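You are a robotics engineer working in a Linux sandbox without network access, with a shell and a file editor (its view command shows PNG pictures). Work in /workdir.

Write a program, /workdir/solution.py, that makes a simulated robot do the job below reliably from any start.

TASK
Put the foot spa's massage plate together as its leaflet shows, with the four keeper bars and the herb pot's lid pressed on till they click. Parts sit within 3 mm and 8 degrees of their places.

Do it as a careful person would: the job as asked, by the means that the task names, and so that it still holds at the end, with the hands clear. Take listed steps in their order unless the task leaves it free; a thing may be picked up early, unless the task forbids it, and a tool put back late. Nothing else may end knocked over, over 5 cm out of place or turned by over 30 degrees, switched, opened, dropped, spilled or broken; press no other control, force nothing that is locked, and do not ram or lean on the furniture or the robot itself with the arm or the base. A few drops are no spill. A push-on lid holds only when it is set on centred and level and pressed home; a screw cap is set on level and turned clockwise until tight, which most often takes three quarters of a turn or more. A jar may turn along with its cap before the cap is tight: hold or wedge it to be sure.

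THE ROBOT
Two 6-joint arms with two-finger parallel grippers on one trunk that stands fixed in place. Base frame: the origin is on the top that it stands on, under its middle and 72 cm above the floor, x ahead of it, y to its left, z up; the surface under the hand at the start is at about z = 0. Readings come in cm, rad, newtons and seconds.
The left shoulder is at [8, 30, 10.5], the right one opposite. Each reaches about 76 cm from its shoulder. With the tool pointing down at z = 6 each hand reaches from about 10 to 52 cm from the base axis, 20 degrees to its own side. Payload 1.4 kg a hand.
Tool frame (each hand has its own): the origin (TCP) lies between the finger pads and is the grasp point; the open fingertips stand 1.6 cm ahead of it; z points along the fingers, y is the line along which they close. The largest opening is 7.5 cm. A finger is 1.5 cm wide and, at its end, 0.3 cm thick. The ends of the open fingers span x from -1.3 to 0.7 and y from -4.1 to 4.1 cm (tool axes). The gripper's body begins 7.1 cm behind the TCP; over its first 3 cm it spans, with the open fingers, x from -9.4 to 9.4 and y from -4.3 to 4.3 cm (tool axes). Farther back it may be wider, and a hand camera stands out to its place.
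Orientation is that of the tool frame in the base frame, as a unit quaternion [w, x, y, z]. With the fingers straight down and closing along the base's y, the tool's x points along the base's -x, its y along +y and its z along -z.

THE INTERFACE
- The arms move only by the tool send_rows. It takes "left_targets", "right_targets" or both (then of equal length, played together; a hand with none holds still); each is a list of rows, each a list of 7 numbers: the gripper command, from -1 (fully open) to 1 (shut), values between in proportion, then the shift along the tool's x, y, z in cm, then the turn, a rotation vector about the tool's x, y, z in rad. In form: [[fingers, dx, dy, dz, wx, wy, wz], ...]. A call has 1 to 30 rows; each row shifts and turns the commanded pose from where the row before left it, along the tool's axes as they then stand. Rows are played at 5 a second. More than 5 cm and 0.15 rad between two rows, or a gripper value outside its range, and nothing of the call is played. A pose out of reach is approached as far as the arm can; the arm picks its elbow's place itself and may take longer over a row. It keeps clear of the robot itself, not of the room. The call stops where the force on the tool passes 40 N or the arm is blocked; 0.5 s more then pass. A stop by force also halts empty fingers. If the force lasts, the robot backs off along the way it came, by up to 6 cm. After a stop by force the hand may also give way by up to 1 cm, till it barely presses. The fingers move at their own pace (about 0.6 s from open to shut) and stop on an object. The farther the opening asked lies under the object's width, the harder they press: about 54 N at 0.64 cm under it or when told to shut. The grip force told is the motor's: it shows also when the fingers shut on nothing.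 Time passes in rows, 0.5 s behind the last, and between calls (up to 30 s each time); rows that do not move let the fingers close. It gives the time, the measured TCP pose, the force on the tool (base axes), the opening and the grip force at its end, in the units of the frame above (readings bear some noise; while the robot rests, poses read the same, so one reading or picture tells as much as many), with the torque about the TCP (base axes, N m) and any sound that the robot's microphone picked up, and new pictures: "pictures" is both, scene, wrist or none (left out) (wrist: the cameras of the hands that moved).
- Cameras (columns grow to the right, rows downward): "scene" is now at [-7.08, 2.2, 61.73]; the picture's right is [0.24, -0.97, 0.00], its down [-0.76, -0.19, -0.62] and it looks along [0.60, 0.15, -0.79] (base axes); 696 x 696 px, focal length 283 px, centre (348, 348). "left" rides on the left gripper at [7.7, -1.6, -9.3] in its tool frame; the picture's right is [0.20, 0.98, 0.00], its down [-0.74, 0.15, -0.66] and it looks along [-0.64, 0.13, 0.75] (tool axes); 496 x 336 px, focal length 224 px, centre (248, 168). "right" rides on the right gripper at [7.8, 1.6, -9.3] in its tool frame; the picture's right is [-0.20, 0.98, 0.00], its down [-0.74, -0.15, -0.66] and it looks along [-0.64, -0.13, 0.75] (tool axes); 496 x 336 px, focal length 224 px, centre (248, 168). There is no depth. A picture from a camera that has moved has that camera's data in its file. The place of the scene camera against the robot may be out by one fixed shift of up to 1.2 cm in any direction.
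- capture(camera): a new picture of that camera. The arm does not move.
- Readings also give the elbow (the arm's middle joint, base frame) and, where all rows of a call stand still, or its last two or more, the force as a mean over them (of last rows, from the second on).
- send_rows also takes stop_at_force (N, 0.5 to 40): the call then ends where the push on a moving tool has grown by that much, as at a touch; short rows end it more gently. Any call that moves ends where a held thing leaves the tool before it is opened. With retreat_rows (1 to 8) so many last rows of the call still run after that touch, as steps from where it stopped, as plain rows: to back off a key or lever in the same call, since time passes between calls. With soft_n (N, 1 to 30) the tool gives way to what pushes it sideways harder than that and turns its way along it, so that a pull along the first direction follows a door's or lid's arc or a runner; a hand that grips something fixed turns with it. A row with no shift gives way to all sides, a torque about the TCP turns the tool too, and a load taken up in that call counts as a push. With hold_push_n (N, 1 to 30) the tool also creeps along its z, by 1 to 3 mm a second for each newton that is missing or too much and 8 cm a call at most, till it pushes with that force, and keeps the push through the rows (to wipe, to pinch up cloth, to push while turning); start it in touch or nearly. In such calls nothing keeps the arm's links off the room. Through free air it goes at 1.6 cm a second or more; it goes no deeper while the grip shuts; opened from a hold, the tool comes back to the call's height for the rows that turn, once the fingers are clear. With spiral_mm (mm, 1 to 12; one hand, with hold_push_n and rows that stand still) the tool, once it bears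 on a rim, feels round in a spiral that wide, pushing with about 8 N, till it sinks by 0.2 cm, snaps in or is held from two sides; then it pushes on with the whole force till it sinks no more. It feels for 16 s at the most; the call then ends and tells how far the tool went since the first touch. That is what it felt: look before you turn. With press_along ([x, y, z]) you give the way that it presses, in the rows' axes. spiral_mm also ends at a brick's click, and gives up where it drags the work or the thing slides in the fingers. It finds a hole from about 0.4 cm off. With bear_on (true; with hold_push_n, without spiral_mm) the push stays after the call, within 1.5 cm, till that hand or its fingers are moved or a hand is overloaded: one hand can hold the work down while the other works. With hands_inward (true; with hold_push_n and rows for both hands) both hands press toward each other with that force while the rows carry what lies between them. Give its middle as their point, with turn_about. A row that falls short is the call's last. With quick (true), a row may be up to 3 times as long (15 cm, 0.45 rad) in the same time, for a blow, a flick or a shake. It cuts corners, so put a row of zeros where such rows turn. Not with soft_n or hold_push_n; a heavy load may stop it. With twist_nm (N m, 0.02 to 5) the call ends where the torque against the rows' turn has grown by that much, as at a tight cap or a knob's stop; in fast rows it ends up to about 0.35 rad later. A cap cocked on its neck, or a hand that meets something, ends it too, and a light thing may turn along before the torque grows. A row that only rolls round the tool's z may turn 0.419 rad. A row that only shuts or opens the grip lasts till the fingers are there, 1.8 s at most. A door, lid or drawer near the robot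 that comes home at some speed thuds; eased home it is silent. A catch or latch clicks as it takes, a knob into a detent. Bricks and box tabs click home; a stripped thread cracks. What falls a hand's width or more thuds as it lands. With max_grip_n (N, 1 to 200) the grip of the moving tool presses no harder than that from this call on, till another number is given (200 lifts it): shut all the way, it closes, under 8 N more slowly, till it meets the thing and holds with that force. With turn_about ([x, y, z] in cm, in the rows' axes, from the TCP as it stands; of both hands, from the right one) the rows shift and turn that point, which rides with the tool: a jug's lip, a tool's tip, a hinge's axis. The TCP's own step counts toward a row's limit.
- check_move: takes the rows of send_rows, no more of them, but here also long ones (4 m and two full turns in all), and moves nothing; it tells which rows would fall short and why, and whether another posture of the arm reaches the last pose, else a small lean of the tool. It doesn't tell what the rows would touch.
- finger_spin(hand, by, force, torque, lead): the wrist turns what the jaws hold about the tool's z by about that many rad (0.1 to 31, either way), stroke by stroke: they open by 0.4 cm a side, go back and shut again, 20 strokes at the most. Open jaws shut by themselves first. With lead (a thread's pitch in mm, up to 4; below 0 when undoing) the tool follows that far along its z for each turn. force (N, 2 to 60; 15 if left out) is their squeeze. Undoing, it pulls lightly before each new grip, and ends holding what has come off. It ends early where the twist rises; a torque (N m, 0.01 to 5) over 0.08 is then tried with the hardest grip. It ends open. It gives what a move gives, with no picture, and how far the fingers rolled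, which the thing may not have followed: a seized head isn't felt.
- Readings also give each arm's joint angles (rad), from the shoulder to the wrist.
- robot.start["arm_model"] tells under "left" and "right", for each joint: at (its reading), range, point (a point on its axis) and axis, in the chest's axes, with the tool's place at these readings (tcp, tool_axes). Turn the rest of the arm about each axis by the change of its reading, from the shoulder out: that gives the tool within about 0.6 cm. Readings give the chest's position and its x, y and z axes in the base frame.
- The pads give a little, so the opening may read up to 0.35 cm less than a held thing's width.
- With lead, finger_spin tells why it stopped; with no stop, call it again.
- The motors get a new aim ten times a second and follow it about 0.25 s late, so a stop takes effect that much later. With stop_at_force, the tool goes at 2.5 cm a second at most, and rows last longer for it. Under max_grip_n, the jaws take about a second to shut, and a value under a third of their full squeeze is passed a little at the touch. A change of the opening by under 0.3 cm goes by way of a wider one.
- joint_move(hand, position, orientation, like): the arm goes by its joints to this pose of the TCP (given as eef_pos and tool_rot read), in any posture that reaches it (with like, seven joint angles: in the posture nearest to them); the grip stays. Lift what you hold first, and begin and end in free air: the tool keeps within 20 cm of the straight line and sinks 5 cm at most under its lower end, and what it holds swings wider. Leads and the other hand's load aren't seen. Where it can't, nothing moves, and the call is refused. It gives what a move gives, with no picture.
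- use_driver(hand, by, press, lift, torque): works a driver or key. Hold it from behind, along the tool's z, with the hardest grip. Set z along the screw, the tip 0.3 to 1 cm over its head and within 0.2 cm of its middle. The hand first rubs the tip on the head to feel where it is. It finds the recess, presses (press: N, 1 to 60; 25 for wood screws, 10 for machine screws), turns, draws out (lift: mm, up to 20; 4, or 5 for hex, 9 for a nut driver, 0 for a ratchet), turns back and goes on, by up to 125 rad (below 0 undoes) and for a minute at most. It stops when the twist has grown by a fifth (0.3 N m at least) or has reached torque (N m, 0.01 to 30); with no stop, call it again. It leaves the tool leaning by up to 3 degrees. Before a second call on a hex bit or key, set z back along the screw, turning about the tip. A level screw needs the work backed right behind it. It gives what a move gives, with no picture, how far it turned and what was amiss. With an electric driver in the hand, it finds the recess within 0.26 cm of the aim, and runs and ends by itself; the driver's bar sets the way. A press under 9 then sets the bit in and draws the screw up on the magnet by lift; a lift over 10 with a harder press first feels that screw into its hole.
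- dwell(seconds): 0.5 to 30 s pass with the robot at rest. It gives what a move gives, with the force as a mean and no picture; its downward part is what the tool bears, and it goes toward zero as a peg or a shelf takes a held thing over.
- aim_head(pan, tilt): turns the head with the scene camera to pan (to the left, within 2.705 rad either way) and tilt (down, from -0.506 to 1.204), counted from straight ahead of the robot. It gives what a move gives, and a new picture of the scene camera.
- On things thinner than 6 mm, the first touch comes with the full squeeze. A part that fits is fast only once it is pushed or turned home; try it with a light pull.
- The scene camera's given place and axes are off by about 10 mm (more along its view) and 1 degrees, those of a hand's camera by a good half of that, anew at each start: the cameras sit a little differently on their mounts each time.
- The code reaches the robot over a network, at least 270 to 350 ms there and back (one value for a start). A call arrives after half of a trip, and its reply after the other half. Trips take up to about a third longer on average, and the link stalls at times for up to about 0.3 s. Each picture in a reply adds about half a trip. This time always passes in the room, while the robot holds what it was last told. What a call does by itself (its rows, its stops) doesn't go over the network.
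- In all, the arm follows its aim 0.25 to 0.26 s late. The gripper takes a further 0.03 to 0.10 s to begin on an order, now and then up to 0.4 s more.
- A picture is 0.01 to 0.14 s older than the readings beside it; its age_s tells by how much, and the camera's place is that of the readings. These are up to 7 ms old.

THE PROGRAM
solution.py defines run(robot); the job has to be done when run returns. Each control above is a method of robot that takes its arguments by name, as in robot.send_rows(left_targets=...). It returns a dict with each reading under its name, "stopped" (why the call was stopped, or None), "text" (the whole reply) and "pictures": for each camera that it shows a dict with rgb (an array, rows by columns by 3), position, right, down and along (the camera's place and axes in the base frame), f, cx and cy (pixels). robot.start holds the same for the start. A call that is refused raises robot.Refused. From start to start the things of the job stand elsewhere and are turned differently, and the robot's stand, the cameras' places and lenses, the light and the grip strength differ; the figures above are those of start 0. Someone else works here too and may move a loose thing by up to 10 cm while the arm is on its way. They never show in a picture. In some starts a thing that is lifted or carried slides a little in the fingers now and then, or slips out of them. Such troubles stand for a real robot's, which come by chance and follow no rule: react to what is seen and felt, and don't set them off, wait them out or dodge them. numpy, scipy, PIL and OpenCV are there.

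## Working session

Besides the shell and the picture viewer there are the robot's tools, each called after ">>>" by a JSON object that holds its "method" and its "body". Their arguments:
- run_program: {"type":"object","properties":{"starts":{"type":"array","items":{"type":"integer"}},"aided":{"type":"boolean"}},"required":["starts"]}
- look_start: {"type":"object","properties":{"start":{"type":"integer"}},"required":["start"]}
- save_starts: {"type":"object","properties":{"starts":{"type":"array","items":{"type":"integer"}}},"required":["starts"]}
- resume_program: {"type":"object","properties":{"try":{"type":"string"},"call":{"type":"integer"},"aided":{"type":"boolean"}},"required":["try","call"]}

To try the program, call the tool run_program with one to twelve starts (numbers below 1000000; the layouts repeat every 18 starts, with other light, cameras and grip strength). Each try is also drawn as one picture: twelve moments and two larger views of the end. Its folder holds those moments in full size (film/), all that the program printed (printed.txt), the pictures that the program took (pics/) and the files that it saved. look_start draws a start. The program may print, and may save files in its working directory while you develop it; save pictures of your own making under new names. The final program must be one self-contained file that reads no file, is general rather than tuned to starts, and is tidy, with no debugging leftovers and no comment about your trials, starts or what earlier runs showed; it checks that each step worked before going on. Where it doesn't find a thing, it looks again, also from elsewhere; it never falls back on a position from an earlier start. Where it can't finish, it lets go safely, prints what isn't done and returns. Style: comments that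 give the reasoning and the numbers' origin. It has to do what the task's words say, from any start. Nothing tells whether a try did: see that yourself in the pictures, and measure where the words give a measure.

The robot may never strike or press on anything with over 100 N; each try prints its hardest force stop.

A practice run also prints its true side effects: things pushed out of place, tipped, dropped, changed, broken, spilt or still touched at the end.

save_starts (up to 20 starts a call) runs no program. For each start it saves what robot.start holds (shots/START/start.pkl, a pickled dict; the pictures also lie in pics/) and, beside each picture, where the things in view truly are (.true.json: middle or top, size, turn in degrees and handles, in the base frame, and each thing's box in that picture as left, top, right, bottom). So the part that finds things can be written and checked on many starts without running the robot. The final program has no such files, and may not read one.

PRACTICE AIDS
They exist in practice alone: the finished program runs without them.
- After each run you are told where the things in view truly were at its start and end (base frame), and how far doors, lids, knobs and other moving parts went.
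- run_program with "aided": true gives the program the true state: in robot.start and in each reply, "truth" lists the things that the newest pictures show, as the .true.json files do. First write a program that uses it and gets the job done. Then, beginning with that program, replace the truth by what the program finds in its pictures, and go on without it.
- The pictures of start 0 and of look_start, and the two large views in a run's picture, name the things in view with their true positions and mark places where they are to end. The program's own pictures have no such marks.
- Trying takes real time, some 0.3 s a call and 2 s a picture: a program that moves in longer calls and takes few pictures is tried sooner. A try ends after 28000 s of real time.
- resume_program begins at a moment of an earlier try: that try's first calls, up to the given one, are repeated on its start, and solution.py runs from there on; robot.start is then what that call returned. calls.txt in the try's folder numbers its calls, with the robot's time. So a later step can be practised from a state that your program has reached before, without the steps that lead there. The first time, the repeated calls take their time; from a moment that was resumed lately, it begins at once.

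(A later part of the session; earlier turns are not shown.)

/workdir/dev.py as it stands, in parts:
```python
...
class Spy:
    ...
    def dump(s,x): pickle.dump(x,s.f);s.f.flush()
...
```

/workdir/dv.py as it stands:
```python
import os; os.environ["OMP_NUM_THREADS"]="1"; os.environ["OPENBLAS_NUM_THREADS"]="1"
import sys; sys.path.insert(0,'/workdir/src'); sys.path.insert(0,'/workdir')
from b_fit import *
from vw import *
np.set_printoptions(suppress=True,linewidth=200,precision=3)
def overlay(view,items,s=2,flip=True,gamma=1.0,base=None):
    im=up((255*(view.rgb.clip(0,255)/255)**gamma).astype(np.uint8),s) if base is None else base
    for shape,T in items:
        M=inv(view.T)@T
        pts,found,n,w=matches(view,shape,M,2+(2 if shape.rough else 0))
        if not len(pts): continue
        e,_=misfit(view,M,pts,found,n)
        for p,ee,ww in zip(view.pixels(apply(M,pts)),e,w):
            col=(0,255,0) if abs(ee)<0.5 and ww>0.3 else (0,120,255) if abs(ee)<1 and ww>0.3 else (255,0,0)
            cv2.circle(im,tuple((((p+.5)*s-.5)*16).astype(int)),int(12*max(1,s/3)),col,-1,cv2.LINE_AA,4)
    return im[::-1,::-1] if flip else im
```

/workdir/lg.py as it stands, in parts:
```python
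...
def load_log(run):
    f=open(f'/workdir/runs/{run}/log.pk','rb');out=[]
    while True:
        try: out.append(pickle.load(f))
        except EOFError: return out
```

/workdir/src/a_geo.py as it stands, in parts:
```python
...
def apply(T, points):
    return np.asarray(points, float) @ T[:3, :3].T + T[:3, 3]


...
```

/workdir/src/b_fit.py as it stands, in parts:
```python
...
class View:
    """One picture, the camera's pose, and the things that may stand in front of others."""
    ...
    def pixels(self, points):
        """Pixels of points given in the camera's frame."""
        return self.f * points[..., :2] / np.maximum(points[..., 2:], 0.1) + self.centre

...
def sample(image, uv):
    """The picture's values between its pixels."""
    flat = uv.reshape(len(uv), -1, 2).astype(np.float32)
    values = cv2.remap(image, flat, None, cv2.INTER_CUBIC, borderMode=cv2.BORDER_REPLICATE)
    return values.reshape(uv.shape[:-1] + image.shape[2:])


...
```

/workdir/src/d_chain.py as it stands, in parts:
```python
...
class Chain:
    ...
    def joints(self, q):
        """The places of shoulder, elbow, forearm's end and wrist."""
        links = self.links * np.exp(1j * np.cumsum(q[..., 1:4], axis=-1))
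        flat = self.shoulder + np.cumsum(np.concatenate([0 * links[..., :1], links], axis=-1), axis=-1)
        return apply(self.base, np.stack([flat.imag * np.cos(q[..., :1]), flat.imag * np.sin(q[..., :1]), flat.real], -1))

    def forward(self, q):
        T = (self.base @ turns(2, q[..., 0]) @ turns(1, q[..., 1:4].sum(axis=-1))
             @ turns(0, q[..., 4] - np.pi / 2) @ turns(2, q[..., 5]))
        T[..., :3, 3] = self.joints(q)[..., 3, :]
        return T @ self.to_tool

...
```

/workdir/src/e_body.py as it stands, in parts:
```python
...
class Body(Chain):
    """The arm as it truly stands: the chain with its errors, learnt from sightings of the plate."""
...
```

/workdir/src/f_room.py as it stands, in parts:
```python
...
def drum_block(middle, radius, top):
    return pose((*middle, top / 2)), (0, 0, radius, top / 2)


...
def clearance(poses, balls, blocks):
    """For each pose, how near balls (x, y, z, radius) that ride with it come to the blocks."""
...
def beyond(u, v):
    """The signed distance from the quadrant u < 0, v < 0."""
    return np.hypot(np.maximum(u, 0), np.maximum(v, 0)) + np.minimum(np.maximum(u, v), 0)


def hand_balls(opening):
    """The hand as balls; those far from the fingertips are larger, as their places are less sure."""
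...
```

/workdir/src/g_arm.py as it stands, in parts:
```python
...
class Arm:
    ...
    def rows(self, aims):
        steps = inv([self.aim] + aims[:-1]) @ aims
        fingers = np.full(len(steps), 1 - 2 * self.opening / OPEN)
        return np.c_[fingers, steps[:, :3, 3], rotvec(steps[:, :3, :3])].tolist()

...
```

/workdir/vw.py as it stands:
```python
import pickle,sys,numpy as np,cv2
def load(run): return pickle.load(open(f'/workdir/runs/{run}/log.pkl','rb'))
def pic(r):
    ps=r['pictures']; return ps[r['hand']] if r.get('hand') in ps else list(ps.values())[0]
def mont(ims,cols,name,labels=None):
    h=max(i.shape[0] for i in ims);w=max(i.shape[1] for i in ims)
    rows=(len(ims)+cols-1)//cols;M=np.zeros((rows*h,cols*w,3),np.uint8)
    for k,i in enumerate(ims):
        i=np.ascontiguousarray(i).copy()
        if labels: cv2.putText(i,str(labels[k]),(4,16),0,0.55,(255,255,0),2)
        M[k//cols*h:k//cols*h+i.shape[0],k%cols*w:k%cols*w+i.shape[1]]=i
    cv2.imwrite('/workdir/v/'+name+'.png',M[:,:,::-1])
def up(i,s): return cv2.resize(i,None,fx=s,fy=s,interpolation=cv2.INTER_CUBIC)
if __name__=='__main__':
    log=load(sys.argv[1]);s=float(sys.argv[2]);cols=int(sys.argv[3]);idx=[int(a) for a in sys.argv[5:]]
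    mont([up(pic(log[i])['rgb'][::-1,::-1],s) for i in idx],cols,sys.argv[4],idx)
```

>>> {"method": "run_program", "body": {"starts": [0,1,2,3,4,6,7,8,10,13,14,16], "aided": true}}

```text
start 0: the program ran to its end; ended at 99 s after 263 calls; force stops 0; side effects: none; picture: runs/011_start0/film.png
truly, at the start (base frame, cm): ribbed brown roller middle [51.4, 33.5, 2.6], turned -90.0 degrees; ribbed brown roller middle [39.4, -11.5, 2.6], turned -90.0 degrees; knobbed orange roller middle [51.4, -11.5, 2.6], turned -90.0 degrees; knobbed orange roller middle [39.4, 33.5, 2.6], turned -90.0 degrees; fluted teal roller middle [45.4, 33.5, 2.6], turned -90.0 degrees; fluted teal roller middle [45.4, -11.5, 2.6], turned -90.0 degrees; pumice disc middle [66.7, 36.8, 1.7], turned 164.0 degrees; herb pot middle [30.5, -12.8, 2.3], turned -177.0 degrees; keeper bar middle [10.2, 6.8, 0.6], turned -171.0 degrees; keeper bar middle [23.9, 40.4, 1.3], turned 78.0 degrees; keeper bar middle [17.1, -13.1, 1.1], turned -60.0 degrees; keeper bar middle [16.0, 27.6, 0.6], turned -29.0 degrees; herb pot lid middle [25.3, 32.3, 1.7], turned 133.0 degrees; green t-shirt middle [33.9, -31.0, 2.6]; folded child's t-shirt middle [59.0, -34.0, 3.1], turned -89.0 degrees; massage plate middle [45.3, 11.0, 2.8], turned -90.0 degrees
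truly, at the end (base frame, cm): ribbed brown roller middle [51.4, 33.5, 2.6], turned -90.0 degrees; ribbed brown roller middle [39.4, -11.5, 2.6], turned -90.0 degrees; knobbed orange roller middle [51.4, -11.5, 2.6], turned -90.0 degrees; knobbed orange roller middle [39.4, 33.5, 2.6], turned -90.0 degrees; fluted teal roller middle [45.4, 33.5, 2.6], turned -90.0 degrees; fluted teal roller middle [45.4, -11.5, 2.6], turned -90.0 degrees; pumice disc middle [66.7, 36.8, 1.7], turned 164.0 degrees; herb pot middle [30.5, -12.8, 2.3], turned -177.0 degrees; keeper bar middle [10.2, 6.8, 0.6], turned -171.0 degrees; keeper bar middle [23.9, 40.4, 1.3], turned 78.0 degrees; keeper bar middle [17.1, -13.1, 1.1], turned -60.0 degrees; keeper bar middle [16.0, 27.6, 0.6], turned -29.0 degrees; herb pot lid middle [25.3, 32.3, 1.7], turned 133.0 degrees; yellow t-shirt middle [34.6, 55.4, 3.0]; green t-shirt middle [33.9, -31.0, 2.6]; massage work board middle [38.5, 11.0, 1.4], turned -90.0 degrees

start 1: the program ran to its end; ended at 107 s after 263 calls; force stops 0; side effects: none; picture: runs/011_start1/film.png
truly, at the start (base frame, cm): ribbed brown roller middle [51.4, 13.5, 2.6], turned -90.0 degrees; ribbed brown roller middle [39.4, -31.5, 2.6], turned -90.0 degrees; knobbed orange roller middle [51.4, -31.5, 2.6], turned -90.0 degrees; knobbed orange roller middle [39.4, 13.5, 2.6], turned -90.0 degrees; fluted teal roller middle [45.4, 13.5, 2.6], turned -90.0 degrees; fluted teal roller middle [45.4, -31.5, 2.6], turned -90.0 degrees; pumice disc middle [12.0, 16.1, 1.7], turned -127.0 degrees; herb pot middle [16.0, -13.4, 1.4], turned 81.0 degrees; keeper bar middle [32.6, -19.7, 1.5], turned 7.0 degrees; keeper bar middle [23.5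, -8.7, 1.5], turned 161.0 degrees; keeper bar middle [14.9, -25.5, 0.6], turned 11.0 degrees; keeper bar middle [27.5, 8.2, 1.5], turned -141.0 degrees; herb pot lid middle [10.4, -0.7, 0.8], turned -143.0 degrees; yellow t-shirt middle [34.6, 35.4, 3.0]; massage plate middle [45.3, -9.0, 2.8], turned -90.0 degrees; massage work board middle [38.5, -9.0, 1.4], turned -90.0 degrees
truly, at the end (base frame, cm): ribbed brown roller middle [39.4, -31.5, 2.6], turned -90.0 degrees; knobbed orange roller middle [51.4, -31.5, 2.6], turned -90.0 degrees; knobbed orange roller middle [39.4, 13.5, 2.6], turned -90.0 degrees; fluted teal roller middle [45.4, 13.5, 2.6], turned -90.0 degrees; fluted teal roller middle [45.4, -31.5, 2.6], turned -90.0 degrees; pumice disc middle [12.0, 16.1, 1.7], turned -127.0 degrees; herb pot middle [16.0, -13.4, 1.4], turned 81.0 degrees; keeper bar middle [32.6, -19.7, 1.5], turned 7.0 degrees; keeper bar middle [23.5, -8.7, 1.5], turned 161.0 degrees; keeper bar middle [14.9, -25.5, 0.6], turned 11.0 degrees; keeper bar middle [27.5, 8.2, 1.5], turned -141.0 degrees; herb pot lid middle [10.4, -0.7, 0.8], turned -143.0 degrees; green t-shirt middle [33.9, -51.0, 2.6]; yellow t-shirt middle [34.6, 35.4, 3.0]; massage work board middle [38.5, -9.0, 1.4], turned -90.0 degrees; massage plate middle [45.3, -9.0, 2.8], turned -90.0 degrees

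start 2: the program ran to its end; ended at 106 s after 263 calls; force stops 0; side effects: none; picture: runs/011_start2/film.png
truly, at the start (base frame, cm): ribbed brown roller middle [51.4, 8.5, 2.6], turned -90.0 degrees; ribbed brown roller middle [39.4, -36.5, 2.6], turned -90.0 degrees; knobbed orange roller middle [51.4, -36.5, 2.6], turned -90.0 degrees; knobbed orange roller middle [39.4, 8.5, 2.6], turned -90.0 degrees; fluted teal roller middle [45.4, 8.5, 2.6], turned -90.0 degrees; fluted teal roller middle [45.4, -36.5, 2.6], turned -90.0 degrees; pumice disc middle [19.7, -10.7, 2.2], turned -98.0 degrees; herb pot middle [31.3, 2.0, 2.3], turned 117.0 degrees; keeper bar middle [31.7, -26.8, 1.5], turned -13.0 degrees; keeper bar middle [14.1, -7.7, 0.6], turned -178.0 degrees; keeper bar middle [25.5, 5.5, 1.5], turned 2.0 degrees; herb pot lid middle [15.8, -19.5, 0.8], turned 70.0 degrees; yellow t-shirt middle [34.6, 30.4, 3.0]; massage plate middle [45.3, -14.0, 2.8], turned -90.0 degrees; massage work board middle [38.5, -14.0, 1.4], turned -90.0 degrees; green t-shirt middle [33.9, -56.0, 2.6]
truly, at the end (base frame, cm): ribbed brown roller middle [51.4, 8.5, 2.6], turned -90.0 degrees; ribbed brown roller middle [39.4, -36.5, 2.6], turned -90.0 degrees; knobbed orange roller middle [51.4, -36.5, 2.6], turned -90.0 degrees; knobbed orange roller middle [39.4, 8.5, 2.6], turned -90.0 degrees; fluted teal roller middle [45.4, 8.5, 2.6], turned -90.0 degrees; fluted teal roller middle [45.4, -36.5, 2.6], turned -90.0 degrees; pumice disc middle [19.7, -10.7, 2.2], turned -98.0 degrees; herb pot middle [31.3, 2.0, 2.3], turned 117.0 degrees; keeper bar middle [31.7, -26.8, 1.5], turned -13.0 degrees; keeper bar middle [14.1, -7.7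, 0.6], turned -178.0 degrees; keeper bar middle [21.9, -39.9, 1.5], turned 70.0 degrees; keeper bar middle [25.5, 5.5, 1.5], turned 2.0 degrees; herb pot lid middle [15.8, -19.5, 0.8], turned 70.0 degrees; massage work board middle [38.5, -14.0, 1.4], turned -90.0 degrees; massage plate middle [45.3, -14.0, 2.8], turned -90.0 degrees; yellow t-shirt middle [34.6, 30.4, 3.0]

start 3: the program ran to its end; ended at 112 s after 263 calls; force stops 0; side effects: none; picture: runs/011_start3/film.png
truly, at the start (base frame, cm): ribbed brown roller middle [51.4, 18.5, 2.6], turned -90.0 degrees; ribbed brown roller middle [39.4, -26.5, 2.6], turned -90.0 degrees; knobbed orange roller middle [51.4, -26.5, 2.6], turned -90.0 degrees; knobbed orange roller middle [39.4, 18.5, 2.6], turned -90.0 degrees; fluted teal roller middle [45.4, 18.5, 2.6], turned -90.0 degrees; fluted teal roller middle [45.4, -26.5, 2.6], turned -90.0 degrees; pumice disc middle [31.2, 10.9, 2.6], turned 73.0 degrees; herb pot middle [32.0, -23.0, 2.3], turned 165.0 degrees; keeper bar middle [23.4, -0.7, 1.5], turned 55.0 degrees; keeper bar middle [11.1, 5.2, 0.6], turned -172.0 degrees; keeper bar middle [16.2, -22.2, 1.1], turned 93.0 degrees; keeper bar middle [25.5, 15.5, 1.5], turned 2.0 degrees; herb pot lid middle [12.1, -10.4, 0.8], turned -9.0 degrees; yellow t-shirt middle [34.6, 40.4, 3.0]; green t-shirt middle [33.9, -46.0, 2.6]; massage plate middle [45.3, -4.0, 2.8], turned -90.0 degrees
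truly, at the end (base frame, cm): ribbed brown roller middle [51.4, 18.5, 2.6], turned -90.0 degrees; ribbed brown roller middle [39.4, -26.5, 2.6], turned -90.0 degrees; knobbed orange roller middle [51.4, -26.5, 2.6], turned -90.0 degrees; knobbed orange roller middle [39.4, 18.5, 2.6], turned -90.0 degrees; fluted teal roller middle [45.4, 18.5, 2.6], turned -90.0 degrees; fluted teal roller middle [45.4, -26.5, 2.6], turned -90.0 degrees; pumice disc middle [31.2, 10.9, 2.6], turned 73.0 degrees; herb pot middle [32.0, -23.0, 2.3], turned 165.0 degrees; keeper bar middle [23.4, -0.7, 1.5], turned 55.0 degrees; keeper bar middle [11.1, 5.2, 0.6], turned -172.0 degrees; keeper bar middle [16.2, -22.2, 1.1], turned 93.0 degrees; keeper bar middle [25.5, 15.5, 1.5], turned 2.0 degrees; herb pot lid middle [12.1, -10.4, 0.8], turned -9.0 degrees; massage work board middle [38.5, -4.0, 1.4], turned -90.0 degrees; yellow t-shirt middle [34.6, 40.4, 3.0]; massage plate middle [45.3, -4.0, 2.8], turned -90.0 degrees

start 4: the program ran to its end; ended at 103 s after 263 calls; force stops 0; side effects: none; picture: runs/011_start4/film.png
truly, at the start (base frame, cm): ribbed brown roller middle [51.4, 8.5, 2.6], turned -90.0 degrees; ribbed brown roller middle [39.4, -36.5, 2.6], turned -90.0 degrees; knobbed orange roller middle [51.4, -36.5, 2.6], turned -90.0 degrees; knobbed orange roller middle [39.4, 8.5, 2.6], turned -90.0 degrees; fluted teal roller middle [45.4, 8.5, 2.6], turned -90.0 degrees; fluted teal roller middle [45.4, -36.5, 2.6], turned -90.0 degrees; pumice disc middle [24.0, 1.4, 2.6], turned 50.0 degrees; herb pot middle [20.0, -32.1, 1.9], turned 159.0 degrees; keeper bar middle [39.3, -44.2, 0.6], turned 90.0 degrees; keeper bar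 middle [20.8, -6.7, 1.4], turned 93.0 degrees; keeper bar middle [32.6, -33.5, 1.5], turned 17.0 degrees; keeper bar middle [17.4, -21.8, 1.1], turned -82.0 degrees; herb pot lid middle [14.2, -12.8, 0.8], turned 139.0 degrees; yellow t-shirt middle [34.6, 30.4, 3.0]; massage plate middle [45.3, -14.0, 2.8], turned -90.0 degrees; massage work board middle [38.5, -14.0, 1.4], turned -90.0 degrees
truly, at the end (base frame, cm): ribbed brown roller middle [51.4, 8.5, 2.6], turned -90.0 degrees; ribbed brown roller middle [39.4, -36.5, 2.6], turned -90.0 degrees; knobbed orange roller middle [51.4, -36.5, 2.6], turned -90.0 degrees; knobbed orange roller middle [39.4, 8.5, 2.6], turned -90.0 degrees; fluted teal roller middle [45.4, 8.5, 2.6], turned -90.0 degrees; fluted teal roller middle [45.4, -36.5, 2.6], turned -90.0 degrees; pumice disc middle [24.0, 1.4, 2.6], turned 50.0 degrees; herb pot middle [20.0, -32.1, 1.9], turned 159.0 degrees; keeper bar middle [39.3, -44.2, 0.6], turned 90.0 degrees; keeper bar middle [20.8, -6.7, 1.4], turned 93.0 degrees; keeper bar middle [32.6, -33.5, 1.5], turned 17.0 degrees; keeper bar middle [17.4, -21.8, 1.1], turned -82.0 degrees; herb pot lid middle [14.2, -12.8, 0.8], turned 139.0 degrees; massage work board middle [38.5, -14.0, 1.4], turned -90.0 degrees; massage plate middle [45.3, -14.0, 2.8], turned -90.0 degrees; yellow t-shirt middle [34.6, 30.4, 3.0]

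start 6: the program ran to its end; ended at 98 s after 263 calls; force stops 0; side effects: none; picture: runs/011_start6/film.png
truly, at the start (base frame, cm): ribbed brown roller middle [51.4, 13.5, 2.6], turned -90.0 degrees; ribbed brown roller middle [39.4, -31.5, 2.6], turned -90.0 degrees; knobbed orange roller middle [51.4, -31.5, 2.6], turned -90.0 degrees; knobbed orange roller middle [39.4, 13.5, 2.6], turned -90.0 degrees; fluted teal roller middle [45.4, 13.5, 2.6], turned -90.0 degrees; fluted teal roller middle [45.4, -31.5, 2.6], turned -90.0 degrees; pumice disc middle [19.8, -11.5, 2.2], turned 31.0 degrees; herb pot middle [30.2, -2.4, 2.3], turned -38.0 degrees; keeper bar middle [32.8, -32.2, 1.5], turned -17.0 degrees; keeper bar middle [53.3, 26.4, 0.6], turned -109.0 degrees; keeper bar middle [20.7, -28.8, 1.2], turned 167.0 degrees; keeper bar middle [29.5, 14.8, 1.5], turned -152.0 degrees; herb pot lid middle [14.6, 0.4, 0.8], turned 106.0 degrees; yellow t-shirt middle [34.6, 35.4, 3.0]; massage plate middle [45.3, -9.0, 2.8], turned -90.0 degrees; massage work board middle [38.5, -9.0, 1.4], turned -90.0 degrees
truly, at the end (base frame, cm): ribbed brown roller middle [39.4, -31.5, 2.6], turned -90.0 degrees; knobbed orange roller middle [51.4, -31.5, 2.6], turned -90.0 degrees; knobbed orange roller middle [39.4, 13.5, 2.6], turned -90.0 degrees; fluted teal roller middle [45.4, 13.5, 2.6], turned -90.0 degrees; fluted teal roller middle [45.4, -31.5, 2.6], turned -90.0 degrees; pumice disc middle [19.8, -11.5, 2.2], turned 31.0 degrees; herb pot middle [30.2, -2.4, 2.3], turned -38.0 degrees; keeper bar middle [32.8, -32.2, 1.5], turned -17.0 degrees; keeper bar middle [20.7, -28.8, 1.2], turned 167.0 degrees; keeper bar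 middle [29.5, 14.8, 1.5], turned -152.0 degrees; herb pot lid middle [14.6, 0.4, 0.8], turned 106.0 degrees; green t-shirt middle [33.9, -51.0, 2.6]; yellow t-shirt middle [34.6, 35.4, 3.0]; massage work board middle [38.5, -9.0, 1.4], turned -90.0 degrees; massage plate middle [45.3, -9.0, 2.8], turned -90.0 degrees; massage leaflet middle [67.0, -9.0, 13.3], turned -90.0 degrees

start 7: the program ran to its end; ended at 112 s after 263 calls; force stops 0; side effects: none; picture: runs/011_start7/film.png
truly, at the start (base frame, cm): ribbed brown roller middle [51.4, 3.5, 2.6], turned -90.0 degrees; ribbed brown roller middle [39.4, -41.5, 2.6], turned -90.0 degrees; knobbed orange roller middle [51.4, -41.5, 2.6], turned -90.0 degrees; knobbed orange roller middle [39.4, 3.5, 2.6], turned -90.0 degrees; fluted teal roller middle [45.4, 3.5, 2.6], turned -90.0 degrees; fluted teal roller middle [45.4, -41.5, 2.6], turned -90.0 degrees; pumice disc middle [23.5, -29.3, 2.6], turned 127.0 degrees; herb pot middle [31.2, -20.0, 2.3], turned 113.0 degrees; keeper bar middle [17.6, -13.4, 1.1], turned 84.0 degrees; keeper bar middle [28.0, 2.5, 1.5], turned 139.0 degrees; keeper bar middle [13.4, -0.9, 0.6], turned -156.0 degrees; herb pot lid middle [14.9, -20.9, 0.8], turned -127.0 degrees; yellow t-shirt middle [34.6, 25.4, 3.0]; massage plate middle [45.3, -19.0, 2.8], turned -90.0 degrees; massage work board middle [38.5, -19.0, 1.4], turned -90.0 degrees; massage leaflet middle [67.0, -19.0, 13.3], turned -90.0 degrees
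truly, at the end (base frame, cm): ribbed brown roller middle [51.4, 3.5, 2.6], turned -90.0 degrees; ribbed brown roller middle [39.4, -41.5, 2.6], turned -90.0 degrees; knobbed orange roller middle [51.4, -41.5, 2.6], turned -90.0 degrees; knobbed orange roller middle [39.4, 3.5, 2.6], turned -90.0 degrees; fluted teal roller middle [45.4, 3.5, 2.6], turned -90.0 degrees; fluted teal roller middle [45.4, -41.5, 2.6], turned -90.0 degrees; pumice disc middle [23.5, -29.3, 2.6], turned 127.0 degrees; herb pot middle [31.2, -20.0, 2.3], turned 113.0 degrees; keeper bar middle [17.6, -13.4, 1.1], turned 84.0 degrees; keeper bar middle [28.0, 2.5, 1.5], turned 139.0 degrees; keeper bar middle [21.7, -37.4, 1.5], turned -115.0 degrees; keeper bar middle [13.4, -0.9, 0.6], turned -156.0 degrees; herb pot lid middle [14.9, -20.9, 0.8], turned -127.0 degrees; massage work board middle [38.5, -19.0, 1.4], turned -90.0 degrees; massage plate middle [45.3, -19.0, 2.8], turned -90.0 degrees; yellow t-shirt middle [34.6, 25.4, 3.0]

start 8: the program ran to its end; ended at 120 s after 263 calls; force stops 0; side effects: none; picture: runs/011_start8/film.png
truly, at the start (base frame, cm): ribbed brown roller middle [51.4, 23.5, 2.6], turned -90.0 degrees; ribbed brown roller middle [39.4, -21.5, 2.6], turned -90.0 degrees; knobbed orange roller middle [51.4, -21.5, 2.6], turned -90.0 degrees; knobbed orange roller middle [39.4, 23.5, 2.6], turned -90.0 degrees; fluted teal roller middle [45.4, 23.5, 2.6], turned -90.0 degrees; fluted teal roller middle [45.4, -21.5, 2.6], turned -90.0 degrees; pumice disc middle [31.0, 17.8, 2.6], turned -118.0 degrees; herb pot middle [24.8, -4.2, 2.3], turned -35.0 degrees; keeper bar middle [31.5, -18.5, 1.5], turned 3.0 degrees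; keeper bar middle [19.9, 18.2, 0.6], turned -2.0 degrees; keeper bar middle [23.4, -16.7, 1.5], turned 176.0 degrees; keeper bar middle [25.5, 20.5, 1.5], turned 2.0 degrees; herb pot lid middle [20.8, 2.8, 1.4], turned 12.0 degrees; green t-shirt middle [33.9, -41.0, 2.6]; yellow t-shirt middle [34.6, 45.4, 3.0]; folded child's t-shirt middle [59.0, -44.0, 3.1], turned -89.0 degrees
truly, at the end (base frame, cm): ribbed brown roller middle [51.4, 23.5, 2.6], turned -90.0 degrees; ribbed brown roller middle [39.4, -21.5, 2.6], turned -90.0 degrees; knobbed orange roller middle [51.4, -21.5, 2.6], turned -90.0 degrees; knobbed orange roller middle [39.4, 23.5, 2.6], turned -90.0 degrees; fluted teal roller middle [45.4, 23.5, 2.6], turned -90.0 degrees; fluted teal roller middle [45.4, -21.5, 2.6], turned -90.0 degrees; pumice disc middle [31.0, 17.8, 2.6], turned -118.0 degrees; herb pot middle [24.8, -4.2, 2.3], turned -35.0 degrees; keeper bar middle [31.5, -18.5, 1.5], turned 3.0 degrees; keeper bar middle [19.9, 18.2, 0.6], turned -2.0 degrees; keeper bar middle [23.4, -16.7, 1.5], turned 176.0 degrees; keeper bar middle [25.5, 20.5, 1.5], turned 2.0 degrees; herb pot lid middle [20.8, 2.8, 1.4], turned 12.0 degrees; yellow t-shirt middle [34.6, 45.4, 3.0]; massage work board middle [38.5, 1.0, 1.4], turned -90.0 degrees; massage plate middle [45.3, 1.0, 2.8], turned -90.0 degrees

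start 10: the program ran to its end; ended at 89 s after 263 calls; force stops 0; side effects: none; picture: runs/011_start10/film.png
truly, at the start (base frame, cm): ribbed brown roller middle [51.4, 23.5, 2.6], turned -90.0 degrees; ribbed brown roller middle [39.4, -21.5, 2.6], turned -90.0 degrees; knobbed orange roller middle [51.4, -21.5, 2.6], turned -90.0 degrees; knobbed orange roller middle [39.4, 23.5, 2.6], turned -90.0 degrees; fluted teal roller middle [45.4, 23.5, 2.6], turned -90.0 degrees; fluted teal roller middle [45.4, -21.5, 2.6], turned -90.0 degrees; pumice disc middle [20.2, 16.3, 2.3], turned -25.0 degrees; herb pot middle [32.8, -2.5, 2.3], turned -175.0 degrees; keeper bar middle [18.1, -5.7, 1.2], turned 102.0 degrees; keeper bar middle [19.5, 4.8, 1.2], turned -60.0 degrees; keeper bar middle [20.1, -13.4, 1.3], turned 59.0 degrees; keeper bar middle [28.5, 23.5, 1.5], turned 169.0 degrees; herb pot lid middle [14.4, -23.2, 0.8], turned 90.0 degrees; green t-shirt middle [33.9, -41.0, 2.6]; yellow t-shirt middle [34.6, 45.4, 3.0]; folded child's t-shirt middle [59.0, -44.0, 3.1], turned -89.0 degrees
truly, at the end (base frame, cm): ribbed brown roller middle [51.4, 23.5, 2.6], turned -90.0 degrees; ribbed brown roller middle [39.4, -21.5, 2.6], turned -90.0 degrees; knobbed orange roller middle [51.4, -21.5, 2.6], turned -90.0 degrees; knobbed orange roller middle [39.4, 23.5, 2.6], turned -90.0 degrees; fluted teal roller middle [45.4, 23.5, 2.6], turned -90.0 degrees; fluted teal roller middle [45.4, -21.5, 2.6], turned -90.0 degrees; pumice disc middle [20.2, 16.3, 2.3], turned -25.0 degrees; herb pot middle [32.8, -2.5, 2.3], turned -175.0 degrees; keeper bar middle [18.1, -5.7, 1.2], turned 102.0 degrees; keeper bar middle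 [19.5, 4.8, 1.2], turned -60.0 degrees; keeper bar middle [20.1, -13.4, 1.3], turned 59.0 degrees; keeper bar middle [28.5, 23.5, 1.5], turned 169.0 degrees; herb pot lid middle [14.4, -23.2, 0.8], turned 90.0 degrees; yellow t-shirt middle [34.6, 45.4, 3.0]; massage work board middle [38.5, 1.0, 1.4], turned -90.0 degrees; massage plate middle [45.3, 1.0, 2.8], turned -90.0 degrees

start 13: the program ran to its end; ended at 112 s after 263 calls; force stops 0; side effects: none; picture: runs/011_start13/film.png
truly, at the start (base frame, cm): ribbed brown roller middle [51.4, 3.5, 2.6], turned -90.0 degrees; ribbed brown roller middle [39.4, -41.5, 2.6], turned -90.0 degrees; knobbed orange roller middle [51.4, -41.5, 2.6], turned -90.0 degrees; knobbed orange roller middle [39.4, 3.5, 2.6], turned -90.0 degrees; fluted teal roller middle [45.4, 3.5, 2.6], turned -90.0 degrees; fluted teal roller middle [45.4, -41.5, 2.6], turned -90.0 degrees; pumice disc middle [20.6, -12.7, 2.4], turned -81.0 degrees; herb pot middle [16.9, -21.1, 1.4], turned 115.0 degrees; keeper bar middle [21.2, -34.2, 1.4], turned -111.0 degrees; keeper bar middle [18.4, 2.3, 1.1], turned 37.0 degrees; keeper bar middle [35.0, -42.5, 1.5], turned 177.0 degrees; keeper bar middle [22.9, -27.1, 1.5], turned 82.0 degrees; herb pot lid middle [27.4, 10.7, 1.4], turned 96.0 degrees; yellow t-shirt middle [34.6, 25.4, 3.0]; massage plate middle [45.3, -19.0, 2.8], turned -90.0 degrees; massage work board middle [38.5, -19.0, 1.4], turned -90.0 degrees
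truly, at the end (base frame, cm): ribbed brown roller middle [51.4, 3.5, 2.6], turned -90.0 degrees; ribbed brown roller middle [39.4, -41.5, 2.6], turned -90.0 degrees; knobbed orange roller middle [51.4, -41.5, 2.6], turned -90.0 degrees; knobbed orange roller middle [39.4, 3.5, 2.6], turned -90.0 degrees; fluted teal roller middle [45.4, 3.5, 2.6], turned -90.0 degrees; fluted teal roller middle [45.4, -41.5, 2.6], turned -90.0 degrees; pumice disc middle [20.6, -12.7, 2.4], turned -81.0 degrees; herb pot middle [16.9, -21.1, 1.4], turned 115.0 degrees; keeper bar middle [21.2, -34.2, 1.4], turned -111.0 degrees; keeper bar middle [18.4, 2.3, 1.1], turned 37.0 degrees; keeper bar middle [35.0, -42.5, 1.5], turned 177.0 degrees; keeper bar middle [22.9, -27.1, 1.5], turned 82.0 degrees; herb pot lid middle [27.4, 10.7, 1.4], turned 96.0 degrees; massage work board middle [38.5, -19.0, 1.4], turned -90.0 degrees; massage plate middle [45.3, -19.0, 2.8], turned -90.0 degrees; yellow t-shirt middle [34.6, 25.4, 3.0]

start 14: the program ran to its end; ended at 115 s after 263 calls; force stops 0; side effects: none; picture: runs/011_start14/film.png
truly, at the start (base frame, cm): ribbed brown roller middle [51.4, 23.5, 2.6], turned -90.0 degrees; ribbed brown roller middle [39.4, -21.5, 2.6], turned -90.0 degrees; knobbed orange roller middle [51.4, -21.5, 2.6], turned -90.0 degrees; knobbed orange roller middle [39.4, 23.5, 2.6], turned -90.0 degrees; fluted teal roller middle [45.4, 23.5, 2.6], turned -90.0 degrees; fluted teal roller middle [45.4, -21.5, 2.6], turned -90.0 degrees; pumice disc middle [16.0, -13.5, 1.7], turned -106.0 degrees; herb pot middle [25.0, -6.7, 2.3], turned -79.0 degrees; keeper bar middle [31.5, -18.5, 1.5], turned 3.0 degrees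; keeper bar middle [27.6, 22.3, 1.5], turned 171.0 degrees; keeper bar middle [25.5, -18.5, 1.5], turned -3.0 degrees; keeper bar middle [18.4, 21.1, 0.6], turned -168.0 degrees; herb pot lid middle [8.2, -8.8, 0.8], turned 108.0 degrees; green t-shirt middle [33.9, -41.0, 2.6]; yellow t-shirt middle [34.6, 45.4, 3.0]; folded child's t-shirt middle [59.0, -44.0, 3.1], turned -89.0 degrees
truly, at the end (base frame, cm): ribbed brown roller middle [39.4, -21.5, 2.6], turned -90.0 degrees; knobbed orange roller middle [51.4, -21.5, 2.6], turned -90.0 degrees; knobbed orange roller middle [39.4, 23.5, 2.6], turned -90.0 degrees; fluted teal roller middle [45.4, -21.5, 2.6], turned -90.0 degrees; pumice disc middle [16.0, -13.5, 1.7], turned -106.0 degrees; herb pot middle [25.0, -6.7, 2.3], turned -79.0 degrees; keeper bar middle [31.5, -18.5, 1.5], turned 3.0 degrees; keeper bar middle [27.6, 22.3, 1.5], turned 171.0 degrees; keeper bar middle [25.5, -18.5, 1.5], turned -3.0 degrees; keeper bar middle [18.4, 21.1, 0.6], turned -168.0 degrees; herb pot lid middle [8.2, -8.8, 0.8], turned 108.0 degrees; massage work board middle [38.5, 1.0, 1.4], turned -90.0 degrees; green t-shirt middle [33.9, -41.0, 2.6]; massage plate middle [45.3, 1.0, 2.8], turned -90.0 degrees; yellow t-shirt middle [34.6, 45.4, 3.0]; massage leaflet middle [67.0, 1.0, 13.3], turned -90.0 degrees

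start 16: the program ran to its end; ended at 107 s after 263 calls; force stops 0; side effects: none; picture: runs/011_start16/film.png
truly, at the start (base frame, cm): ribbed brown roller middle [51.4, 3.5, 2.6], turned -90.0 degrees; ribbed brown roller middle [39.4, -41.5, 2.6], turned -90.0 degrees; knobbed orange roller middle [51.4, -41.5, 2.6], turned -90.0 degrees; knobbed orange roller middle [39.4, 3.5, 2.6], turned -90.0 degrees; fluted teal roller middle [45.4, 3.5, 2.6], turned -90.0 degrees; fluted teal roller middle [45.4, -41.5, 2.6], turned -90.0 degrees; pumice disc middle [22.7, -14.0, 2.6], turned -1.0 degrees; herb pot middle [16.8, -20.6, 1.4], turned 147.0 degrees; keeper bar middle [13.7, -43.4, 0.6], turned 143.0 degrees; keeper bar middle [31.5, 0.5, 1.5], turned -2.0 degrees; keeper bar middle [27.9, -42.6, 1.5], turned 169.0 degrees; keeper bar middle [21.4, 0.4, 1.4], turned -30.0 degrees; herb pot lid middle [30.1, -24.1, 1.7], turned -117.0 degrees; yellow t-shirt middle [34.6, 25.4, 3.0]; massage plate middle [45.3, -19.0, 2.8], turned -90.0 degrees; massage work board middle [38.5, -19.0, 1.4], turned -90.0 degrees
truly, at the end (base frame, cm): ribbed brown roller middle [51.4, 3.5, 2.6], turned -90.0 degrees; ribbed brown roller middle [39.4, -41.5, 2.6], turned -90.0 degrees; knobbed orange roller middle [51.4, -41.5, 2.6], turned -90.0 degrees; knobbed orange roller middle [39.4, 3.5, 2.6], turned -90.0 degrees; fluted teal roller middle [45.4, 3.5, 2.6], turned -90.0 degrees; fluted teal roller middle [45.4, -41.5, 2.6], turned -90.0 degrees; pumice disc middle [22.7, -14.0, 2.6], turned -1.0 degrees; herb pot middle [16.8, -20.6, 1.4], turned 147.0 degrees; keeper bar middle [13.7, -43.4, 0.6], turned 143.0 degrees; keeper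 bar middle [31.5, 0.5, 1.5], turned -2.0 degrees; keeper bar middle [27.9, -42.6, 1.5], turned 169.0 degrees; keeper bar middle [21.4, 0.4, 1.4], turned -30.0 degrees; herb pot lid middle [30.1, -24.1, 1.7], turned -117.0 degrees; massage work board middle [38.5, -19.0, 1.4], turned -90.0 degrees; massage plate middle [45.3, -19.0, 2.8], turned -90.0 degrees; yellow t-shirt middle [34.6, 25.4, 3.0]
```

```bash
cd /workdir; cat runs/011_start*/notes.txt | tr '\n' ' '; python3 -c "
import pickle,glob,re,collections
D=[x for f in glob.glob('runs/011_*/cm.pkl') for x in pickle.load(open(f,'rb'))]
c=collections.Counter(re.sub(r'[-\d.]+','#',x[3]) for x in D)
for k,v in c.most_common(14): print(v,k[:420])
print(len(c))
print([x[3] for x in D if 'meet' in x[3]][:3])
"
```

```text
151.50433540344238 155.76226139068604 140.4775197505951 160.29880714416504 157.9322235584259 160.10688877105713 154.3343861103058 163.6426339149475 153.00218963623047 143.13050603866577 161.4826328754425 164.42417740821838 2016 every row is in reach
247 right hand would fall short: row # (row #: the arm would meet the robot's body; short by # cm and # rad; no clear posture reaches the last pose from here; it does with the tool turned by [#, #, #] rad about the base axes)
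133 right hand would fall short: row #, # (row #: the arm would meet the robot's body; short by # cm and # rad; no clear posture reaches the last pose from here; it does with the tool turned by [#, #, #] rad about the base axes)
100 right hand would fall short: row #, # (row #: the arm would meet the robot's body; short by # cm and # rad; no clear posture reaches the last pose from here)
87 left hand would fall short: row # (row #: the arm would meet the robot's body; short by # cm and # rad; no clear posture reaches the last pose from here; it does with the tool turned by [#, #, #] rad about the base axes)
78 right hand would fall short: row # (row #: the arm would meet the robot's body; short by # cm and # rad; no clear posture reaches the last pose from here)
67 right hand would fall short: row #, #, # (row #: the arm would meet the robot's body; short by # cm and # rad; no clear posture reaches the last pose from here; it does with the tool turned by [#, #, #] rad about the base axes)
53 right hand would fall short: row #, #, # (row #: the arm would meet the robot's body; short by # cm and # rad; no clear posture reaches the last pose from here)
46 left hand would fall short: row #, # (row #: the arm would meet the robot's body; short by # cm and # rad; no clear posture reaches the last pose from here; it does with the tool turned by [#, #, #] rad about the base axes)
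34 left hand would fall short: row #, # (row #: the arm would meet the robot's body; short by # cm and # rad; no clear posture reaches the last pose from here)
32 right hand would fall short: row #, #, #, # (row #: the arm would meet the robot's body; short by # cm and # rad; no clear posture reaches the last pose from here)
27 right hand would fall short: row #, #, #, # (row #: the arm would meet the robot's body; short by # cm and # rad; no clear posture reaches the last pose from here; it does with the tool turned by [#, #, #] rad about the base axes)
25 right hand would fall short: row #, #, #, #, # (row #: the arm would meet the robot's body; short by # cm and # rad; no clear posture reaches the last pose from here)
19 left hand would fall short: row # (row #: the arm would meet the robot's body; short by # cm and # rad; no clear posture reaches the last pose from here)
54
["right hand would fall short: row 12 (row 12: the arm would meet the robot's body; short by 2.5 cm and 0.105 rad; no clear posture reaches the last pose from here)", "right hand would fall short: row 20, 21, 22 (row 20: the arm would meet the robot's body; short by 2.6 cm and 0.122 rad; no clear posture reaches the last pose from here)", "right hand would fall short: row 12, 13, 14 (row 12: the arm would meet the robot's body; short by 1.7 cm and 0.122 rad; no clear posture reaches the last pose from here)"]
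```

```bash
cd /workdir; cat > t8.py <<'E'
from dv import *; from j_job import *; from lg import *; import glob,re
from types import SimpleNamespace as NS
st=load_log('011_start0')[0][1];B={h:Body(st,h) for h in('left','right')}
S=[]
for f in glob.glob('runs/011_*/cm.pkl'):
    for side,op,path,text in pickle.load(open(f,'rb')):
        m=re.search(r'short: row ([\d, ]+)',text);rows=[int(x) for x in m.group(1).replace(',',' ').split()] if m else []
        if m and 'meet' not in text: continue
        if rows:
            S.append((side,op,path[rows[0]-1],1,text))
            if rows[0]>1: S.append((side,op,path[rows[0]-2],0,''))
        else: S.append((side,op,path[-1],0,''))
T=np.array([B[s[0]].forward(s[2]) for s in S]);J=np.array([B[s[0]].joints(s[2]) for s in S]);y=np.array([s[3] for s in S]);op=np.array([s[1] for s in S]);sg=np.array([1 if s[0]=='left' else -1 for s in S]);Q=np.array([s[2] for s in S])
pickle.dump((T,J,y,op,sg,Q),open('cm.pkl','wb'))
p=T[:,:3,3];near=np.argmin([np.hypot(p[:,0]-6,p[:,1]-30*sg),np.hypot(p[:,0],p[:,1]),np.hypot(p[:,0]-6,p[:,1]+30*sg)],axis=0)
for k in range(3):
    m=near==k;c=np.zeros(len(T))
    for o in (2.3,5,7.5):
        i=op==o;c[i]=clearance(T[i],hand_balls(o),[[drum_block((6,30),3,13),drum_block((6,-30),3,13)],[drum_block((0,0),2.5,60)]][k==1]) if 0 else [ (np.hypot(*(apply(t,hand_balls(o)[:,:3])[:,:2]-[(6,30*s),(0,0),(6,-30*s)][k]).T)-hand_balls(o)[:,3]).min() for t,s in zip(T[i],sg[i])]
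    print(k,[(lo,int((m&(c>lo)&(c<=lo+1)).sum()),int(y[m&(c>lo)&(c<=lo+1)].sum())) for lo in range(2,14)])
E
python3 t8.py
```

```text
0 [(2, 107, 43), (3, 165, 74), (4, 280, 128), (5, 391, 164), (6, 429, 131), (7, 393, 104), (8, 294, 47), (9, 228, 31), (10, 183, 11), (11, 151, 0), (12, 108, 1), (13, 59, 0)]
1 [(2, 42, 19), (3, 182, 52), (4, 181, 43), (5, 164, 17), (6, 127, 8), (7, 106, 4), (8, 74, 12), (9, 55, 7), (10, 18, 1), (11, 10, 3), (12, 0, 0), (13, 2, 0)]
2 [(2, 2, 2), (3, 3, 2), (4, 6, 4), (5, 12, 7), (6, 21, 12), (7, 27, 11), (8, 17, 5), (9, 23, 6), (10, 9, 1), (11, 5, 0), (12, 2, 0), (13, 1, 0)]
```

```bash
cd /workdir; cat > t9.py <<'E'
from dv import *; from j_job import *; from scipy.optimize import minimize
T,J,y,op,sg,Q=pickle.load(open('cm.pkl','rb'))
def seg(P,a,b):
    d=b-a;t=np.clip(((P-a)*d).sum(-1)/(d*d).sum(-1),0,1);return norm(P-a-t[...,None]*d,axis=-1)
def parts(x):
    # hand balls: (x,y,z,r) mirrored in y; fingers ride with opening
    H=x[:20].reshape(5,4);loc=[]
    for i,h in enumerate(H):
        for s in(-1,1): loc.append(np.stack([h[0]+0*op,s*(h[1]+(i<2)*op/2),h[2]+0*op],1))
    P=np.einsum('nij,knj->kni',T[:,:3,:3],np.array(loc))+T[:,:3,3];R=np.repeat(H[:,3],2)[:,None]
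    o=x[20:];base=np.c_[6+0*sg,30*sg,0*sg];other=base*[1,-1,1]
    D=[np.hypot(P[...,0]-o[0],P[...,1])-o[1]]
    D+=[seg(P,b+EZ*o[2],b+EZ*o[3])-o[4] for b in(base,other)]
    D+=[seg(P,J[:,0],J[:,1])-o[5]]
    D+=[beyond(np.hypot(P[...,0],P[...,1])-o[6],P[...,2]-o[7])]
    D+=[beyond(beyond(np.abs(P[...,0]-6)-o[8],np.abs(np.abs(P[...,1])-30)-o[9]),P[...,2]-o[10])]
    return np.array(D)-R
def loss(x,s):
    d=parts(x).reshape(-1,len(y));m=d.min(0);c=m-.3*np.log(np.exp(-(d-m)/.3).sum(0))
    return np.mean(np.minimum(np.logaddexp(0,(2*y-1)*c/s),6))+1e-4*((x-x0)**2).sum()
x0=np.r_[0,.2,1,1, -2.5,.8,-3,2.5, 7.8,1,-10,3, 0,2,-9,4.5, -4.4,0,-15,4.5, 0,3,0,9,5,4,5,2,4,10,1]
x=x0.copy()
for s in(1,.4):
    x=minimize(loss,x,args=(s,),method='L-BFGS-B',options=dict(maxiter=70,eps=1e-3)).x
    d=parts(x);c=d.min((0,1));print(s,loss(x,s),np.mean((c<0)!=y),x[:20].reshape(5,4).round(1).tolist(),x[20:].round(1))
print([(lo,int(((c>lo)&(c<=lo+.5)).sum()),int(y[(c>lo)&(c<=lo+.5)].sum())) for lo in np.arange(-2,3,.5)],y[c>3].sum())
w=d.reshape(-1,len(y)).argmin(0);print(np.bincount(w[y==1],minlength=60).reshape(6,5,2).sum(2))
bad=np.flatnonzero((y==1)&(c>1.5));print(np.c_[T[bad,:3,3],sg[bad],T[bad,:3,2],T[bad,:3,0],c[bad]][:15].round(1))
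E
time python3 t9.py
```

```text
1 0.3533043886441162 0.15506628787878787 [[-0.4, 0.1, 0.3, 2.5], [-2.5, 0.4, -3.0, 2.2], [8.0, 1.1, -11.8, 2.3], [-2.9, 1.3, -6.7, 6.8], [-7.1, 4.3, -16.8, 3.4]] [-1.8  1.1 -0.   9.7  3.9  3.1  3.6  4.7  1.9  9.2  5.2]
0.4 0.3362436776390779 0.14891098484848486 [[-0.2, 0.5, 0.3, 2.7], [-2.5, 0.4, -3.0, 2.1], [8.3, 1.6, -12.8, 2.9], [-3.1, 1.2, -6.9, 7.5], [-7.3, 4.6, -17.6, 3.2]] [-2.   1.  -0.  10.7  3.5  2.9  3.6  5.2  1.8  9.1  5. ]
[(np.float64(-2.0), 77, 64), (np.float64(-1.5), 159, 138), (np.float64(-1.0), 293, 227), (np.float64(-0.5), 417, 260), (np.float64(0.0), 509, 211), (np.float64(0.5), 525, 108), (np.float64(1.0), 505, 39), (np.float64(1.5), 354, 9), (np.float64(2.0), 284, 2), (np.float64(2.5), 176, 0)] 0
[[  0   0   3   9  71]
 [  1   0   0   0   0]
 [  1   0   0   5   0]
 [ 43   0 236 307   2]
 [ 23   0   0  77   0]
 [158   0   4 164   0]]
[[  9.9 -46.6  11.   -1.   -0.2  -0.3  -0.9  -0.4  -0.8   0.3   1.7]
 [  7.  -15.7   7.6  -1.    0.2  -0.2  -1.    0.6  -0.8   0.2   2.1]
 [  4.9  13.8  11.2  -1.    0.4   0.2  -0.9   0.8   0.3   0.5   1.9]
 [  7.1  12.2   3.4   1.    0.6   0.1  -0.8  -0.8   0.2  -0.5   2.2]
 [  7.5  -5.5   5.3  -1.    0.1   0.5  -0.9  -0.1  -0.9  -0.5   1.6]
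 [  1.4   9.2   3.6   1.   -0.3  -0.2  -0.9  -0.9  -0.4   0.3   1.6]
 [  6.9  13.1   6.5  -1.    0.5   0.1  -0.8   0.8   0.1   0.5   1.8]
 [  9.2 -14.4   6.4  -1.    0.3  -0.1  -1.    0.7  -0.6   0.3   1.7]
 [ 14.8 -46.4   7.3  -1.   -0.   -0.4  -0.9  -0.2  -0.9   0.4   1.7]
 [  2.9  11.6   3.5  -1.    0.3  -0.   -1.    0.9  -0.3   0.3   1.5]
 [ 12.1   8.3   2.5  -1.    0.2  -0.2  -1.    0.8  -0.6   0.3   2. ]]
real	4m53.512s
user	3m52.222s
sys	0m20.134s
```

```bash
cd /workdir; cat > sc.py <<'E'
from dv import *; from j_job import *; from lg import *; import glob,tr
def collect():
    S={}
    for f in sorted(glob.glob('runs/01[01]_*')):
        L=load_log(f[5:]);r=[e[4] for e in L if e[0]=='call' and e[2]=='aim_head'][0];S[f[5:]]=(L[0][1],r,[e[4] for e in L if e[0]=='call'][0])
    for f in sorted(glob.glob('runs/009_*')):
        L=load(f[5:]);S[f[5:]]=(L[0],L[2],None)
    pickle.dump(S,open('scenes.pkl','wb'))
if __name__=='__main__':
    collect();S=pickle.load(open('scenes.pkl','rb'));ims=[]
    for k in('011_start0','011_start16','011_start14','011_start6'):
        v=View(S[k][1]['pictures']['scene']);X,Y=np.meshgrid(np.arange(75,-3,-.16),np.arange(62,-62,-.16),indexing='ij')
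        uv=v.pixels(apply(inv(v.T),np.stack([X,Y,0*X+1],-1)));ims.append(sample(v.rgb,uv).clip(0,255).astype(np.uint8))
    mont(ims,2,'a')
E
python3 sc.py
```

```text
(no output)
```

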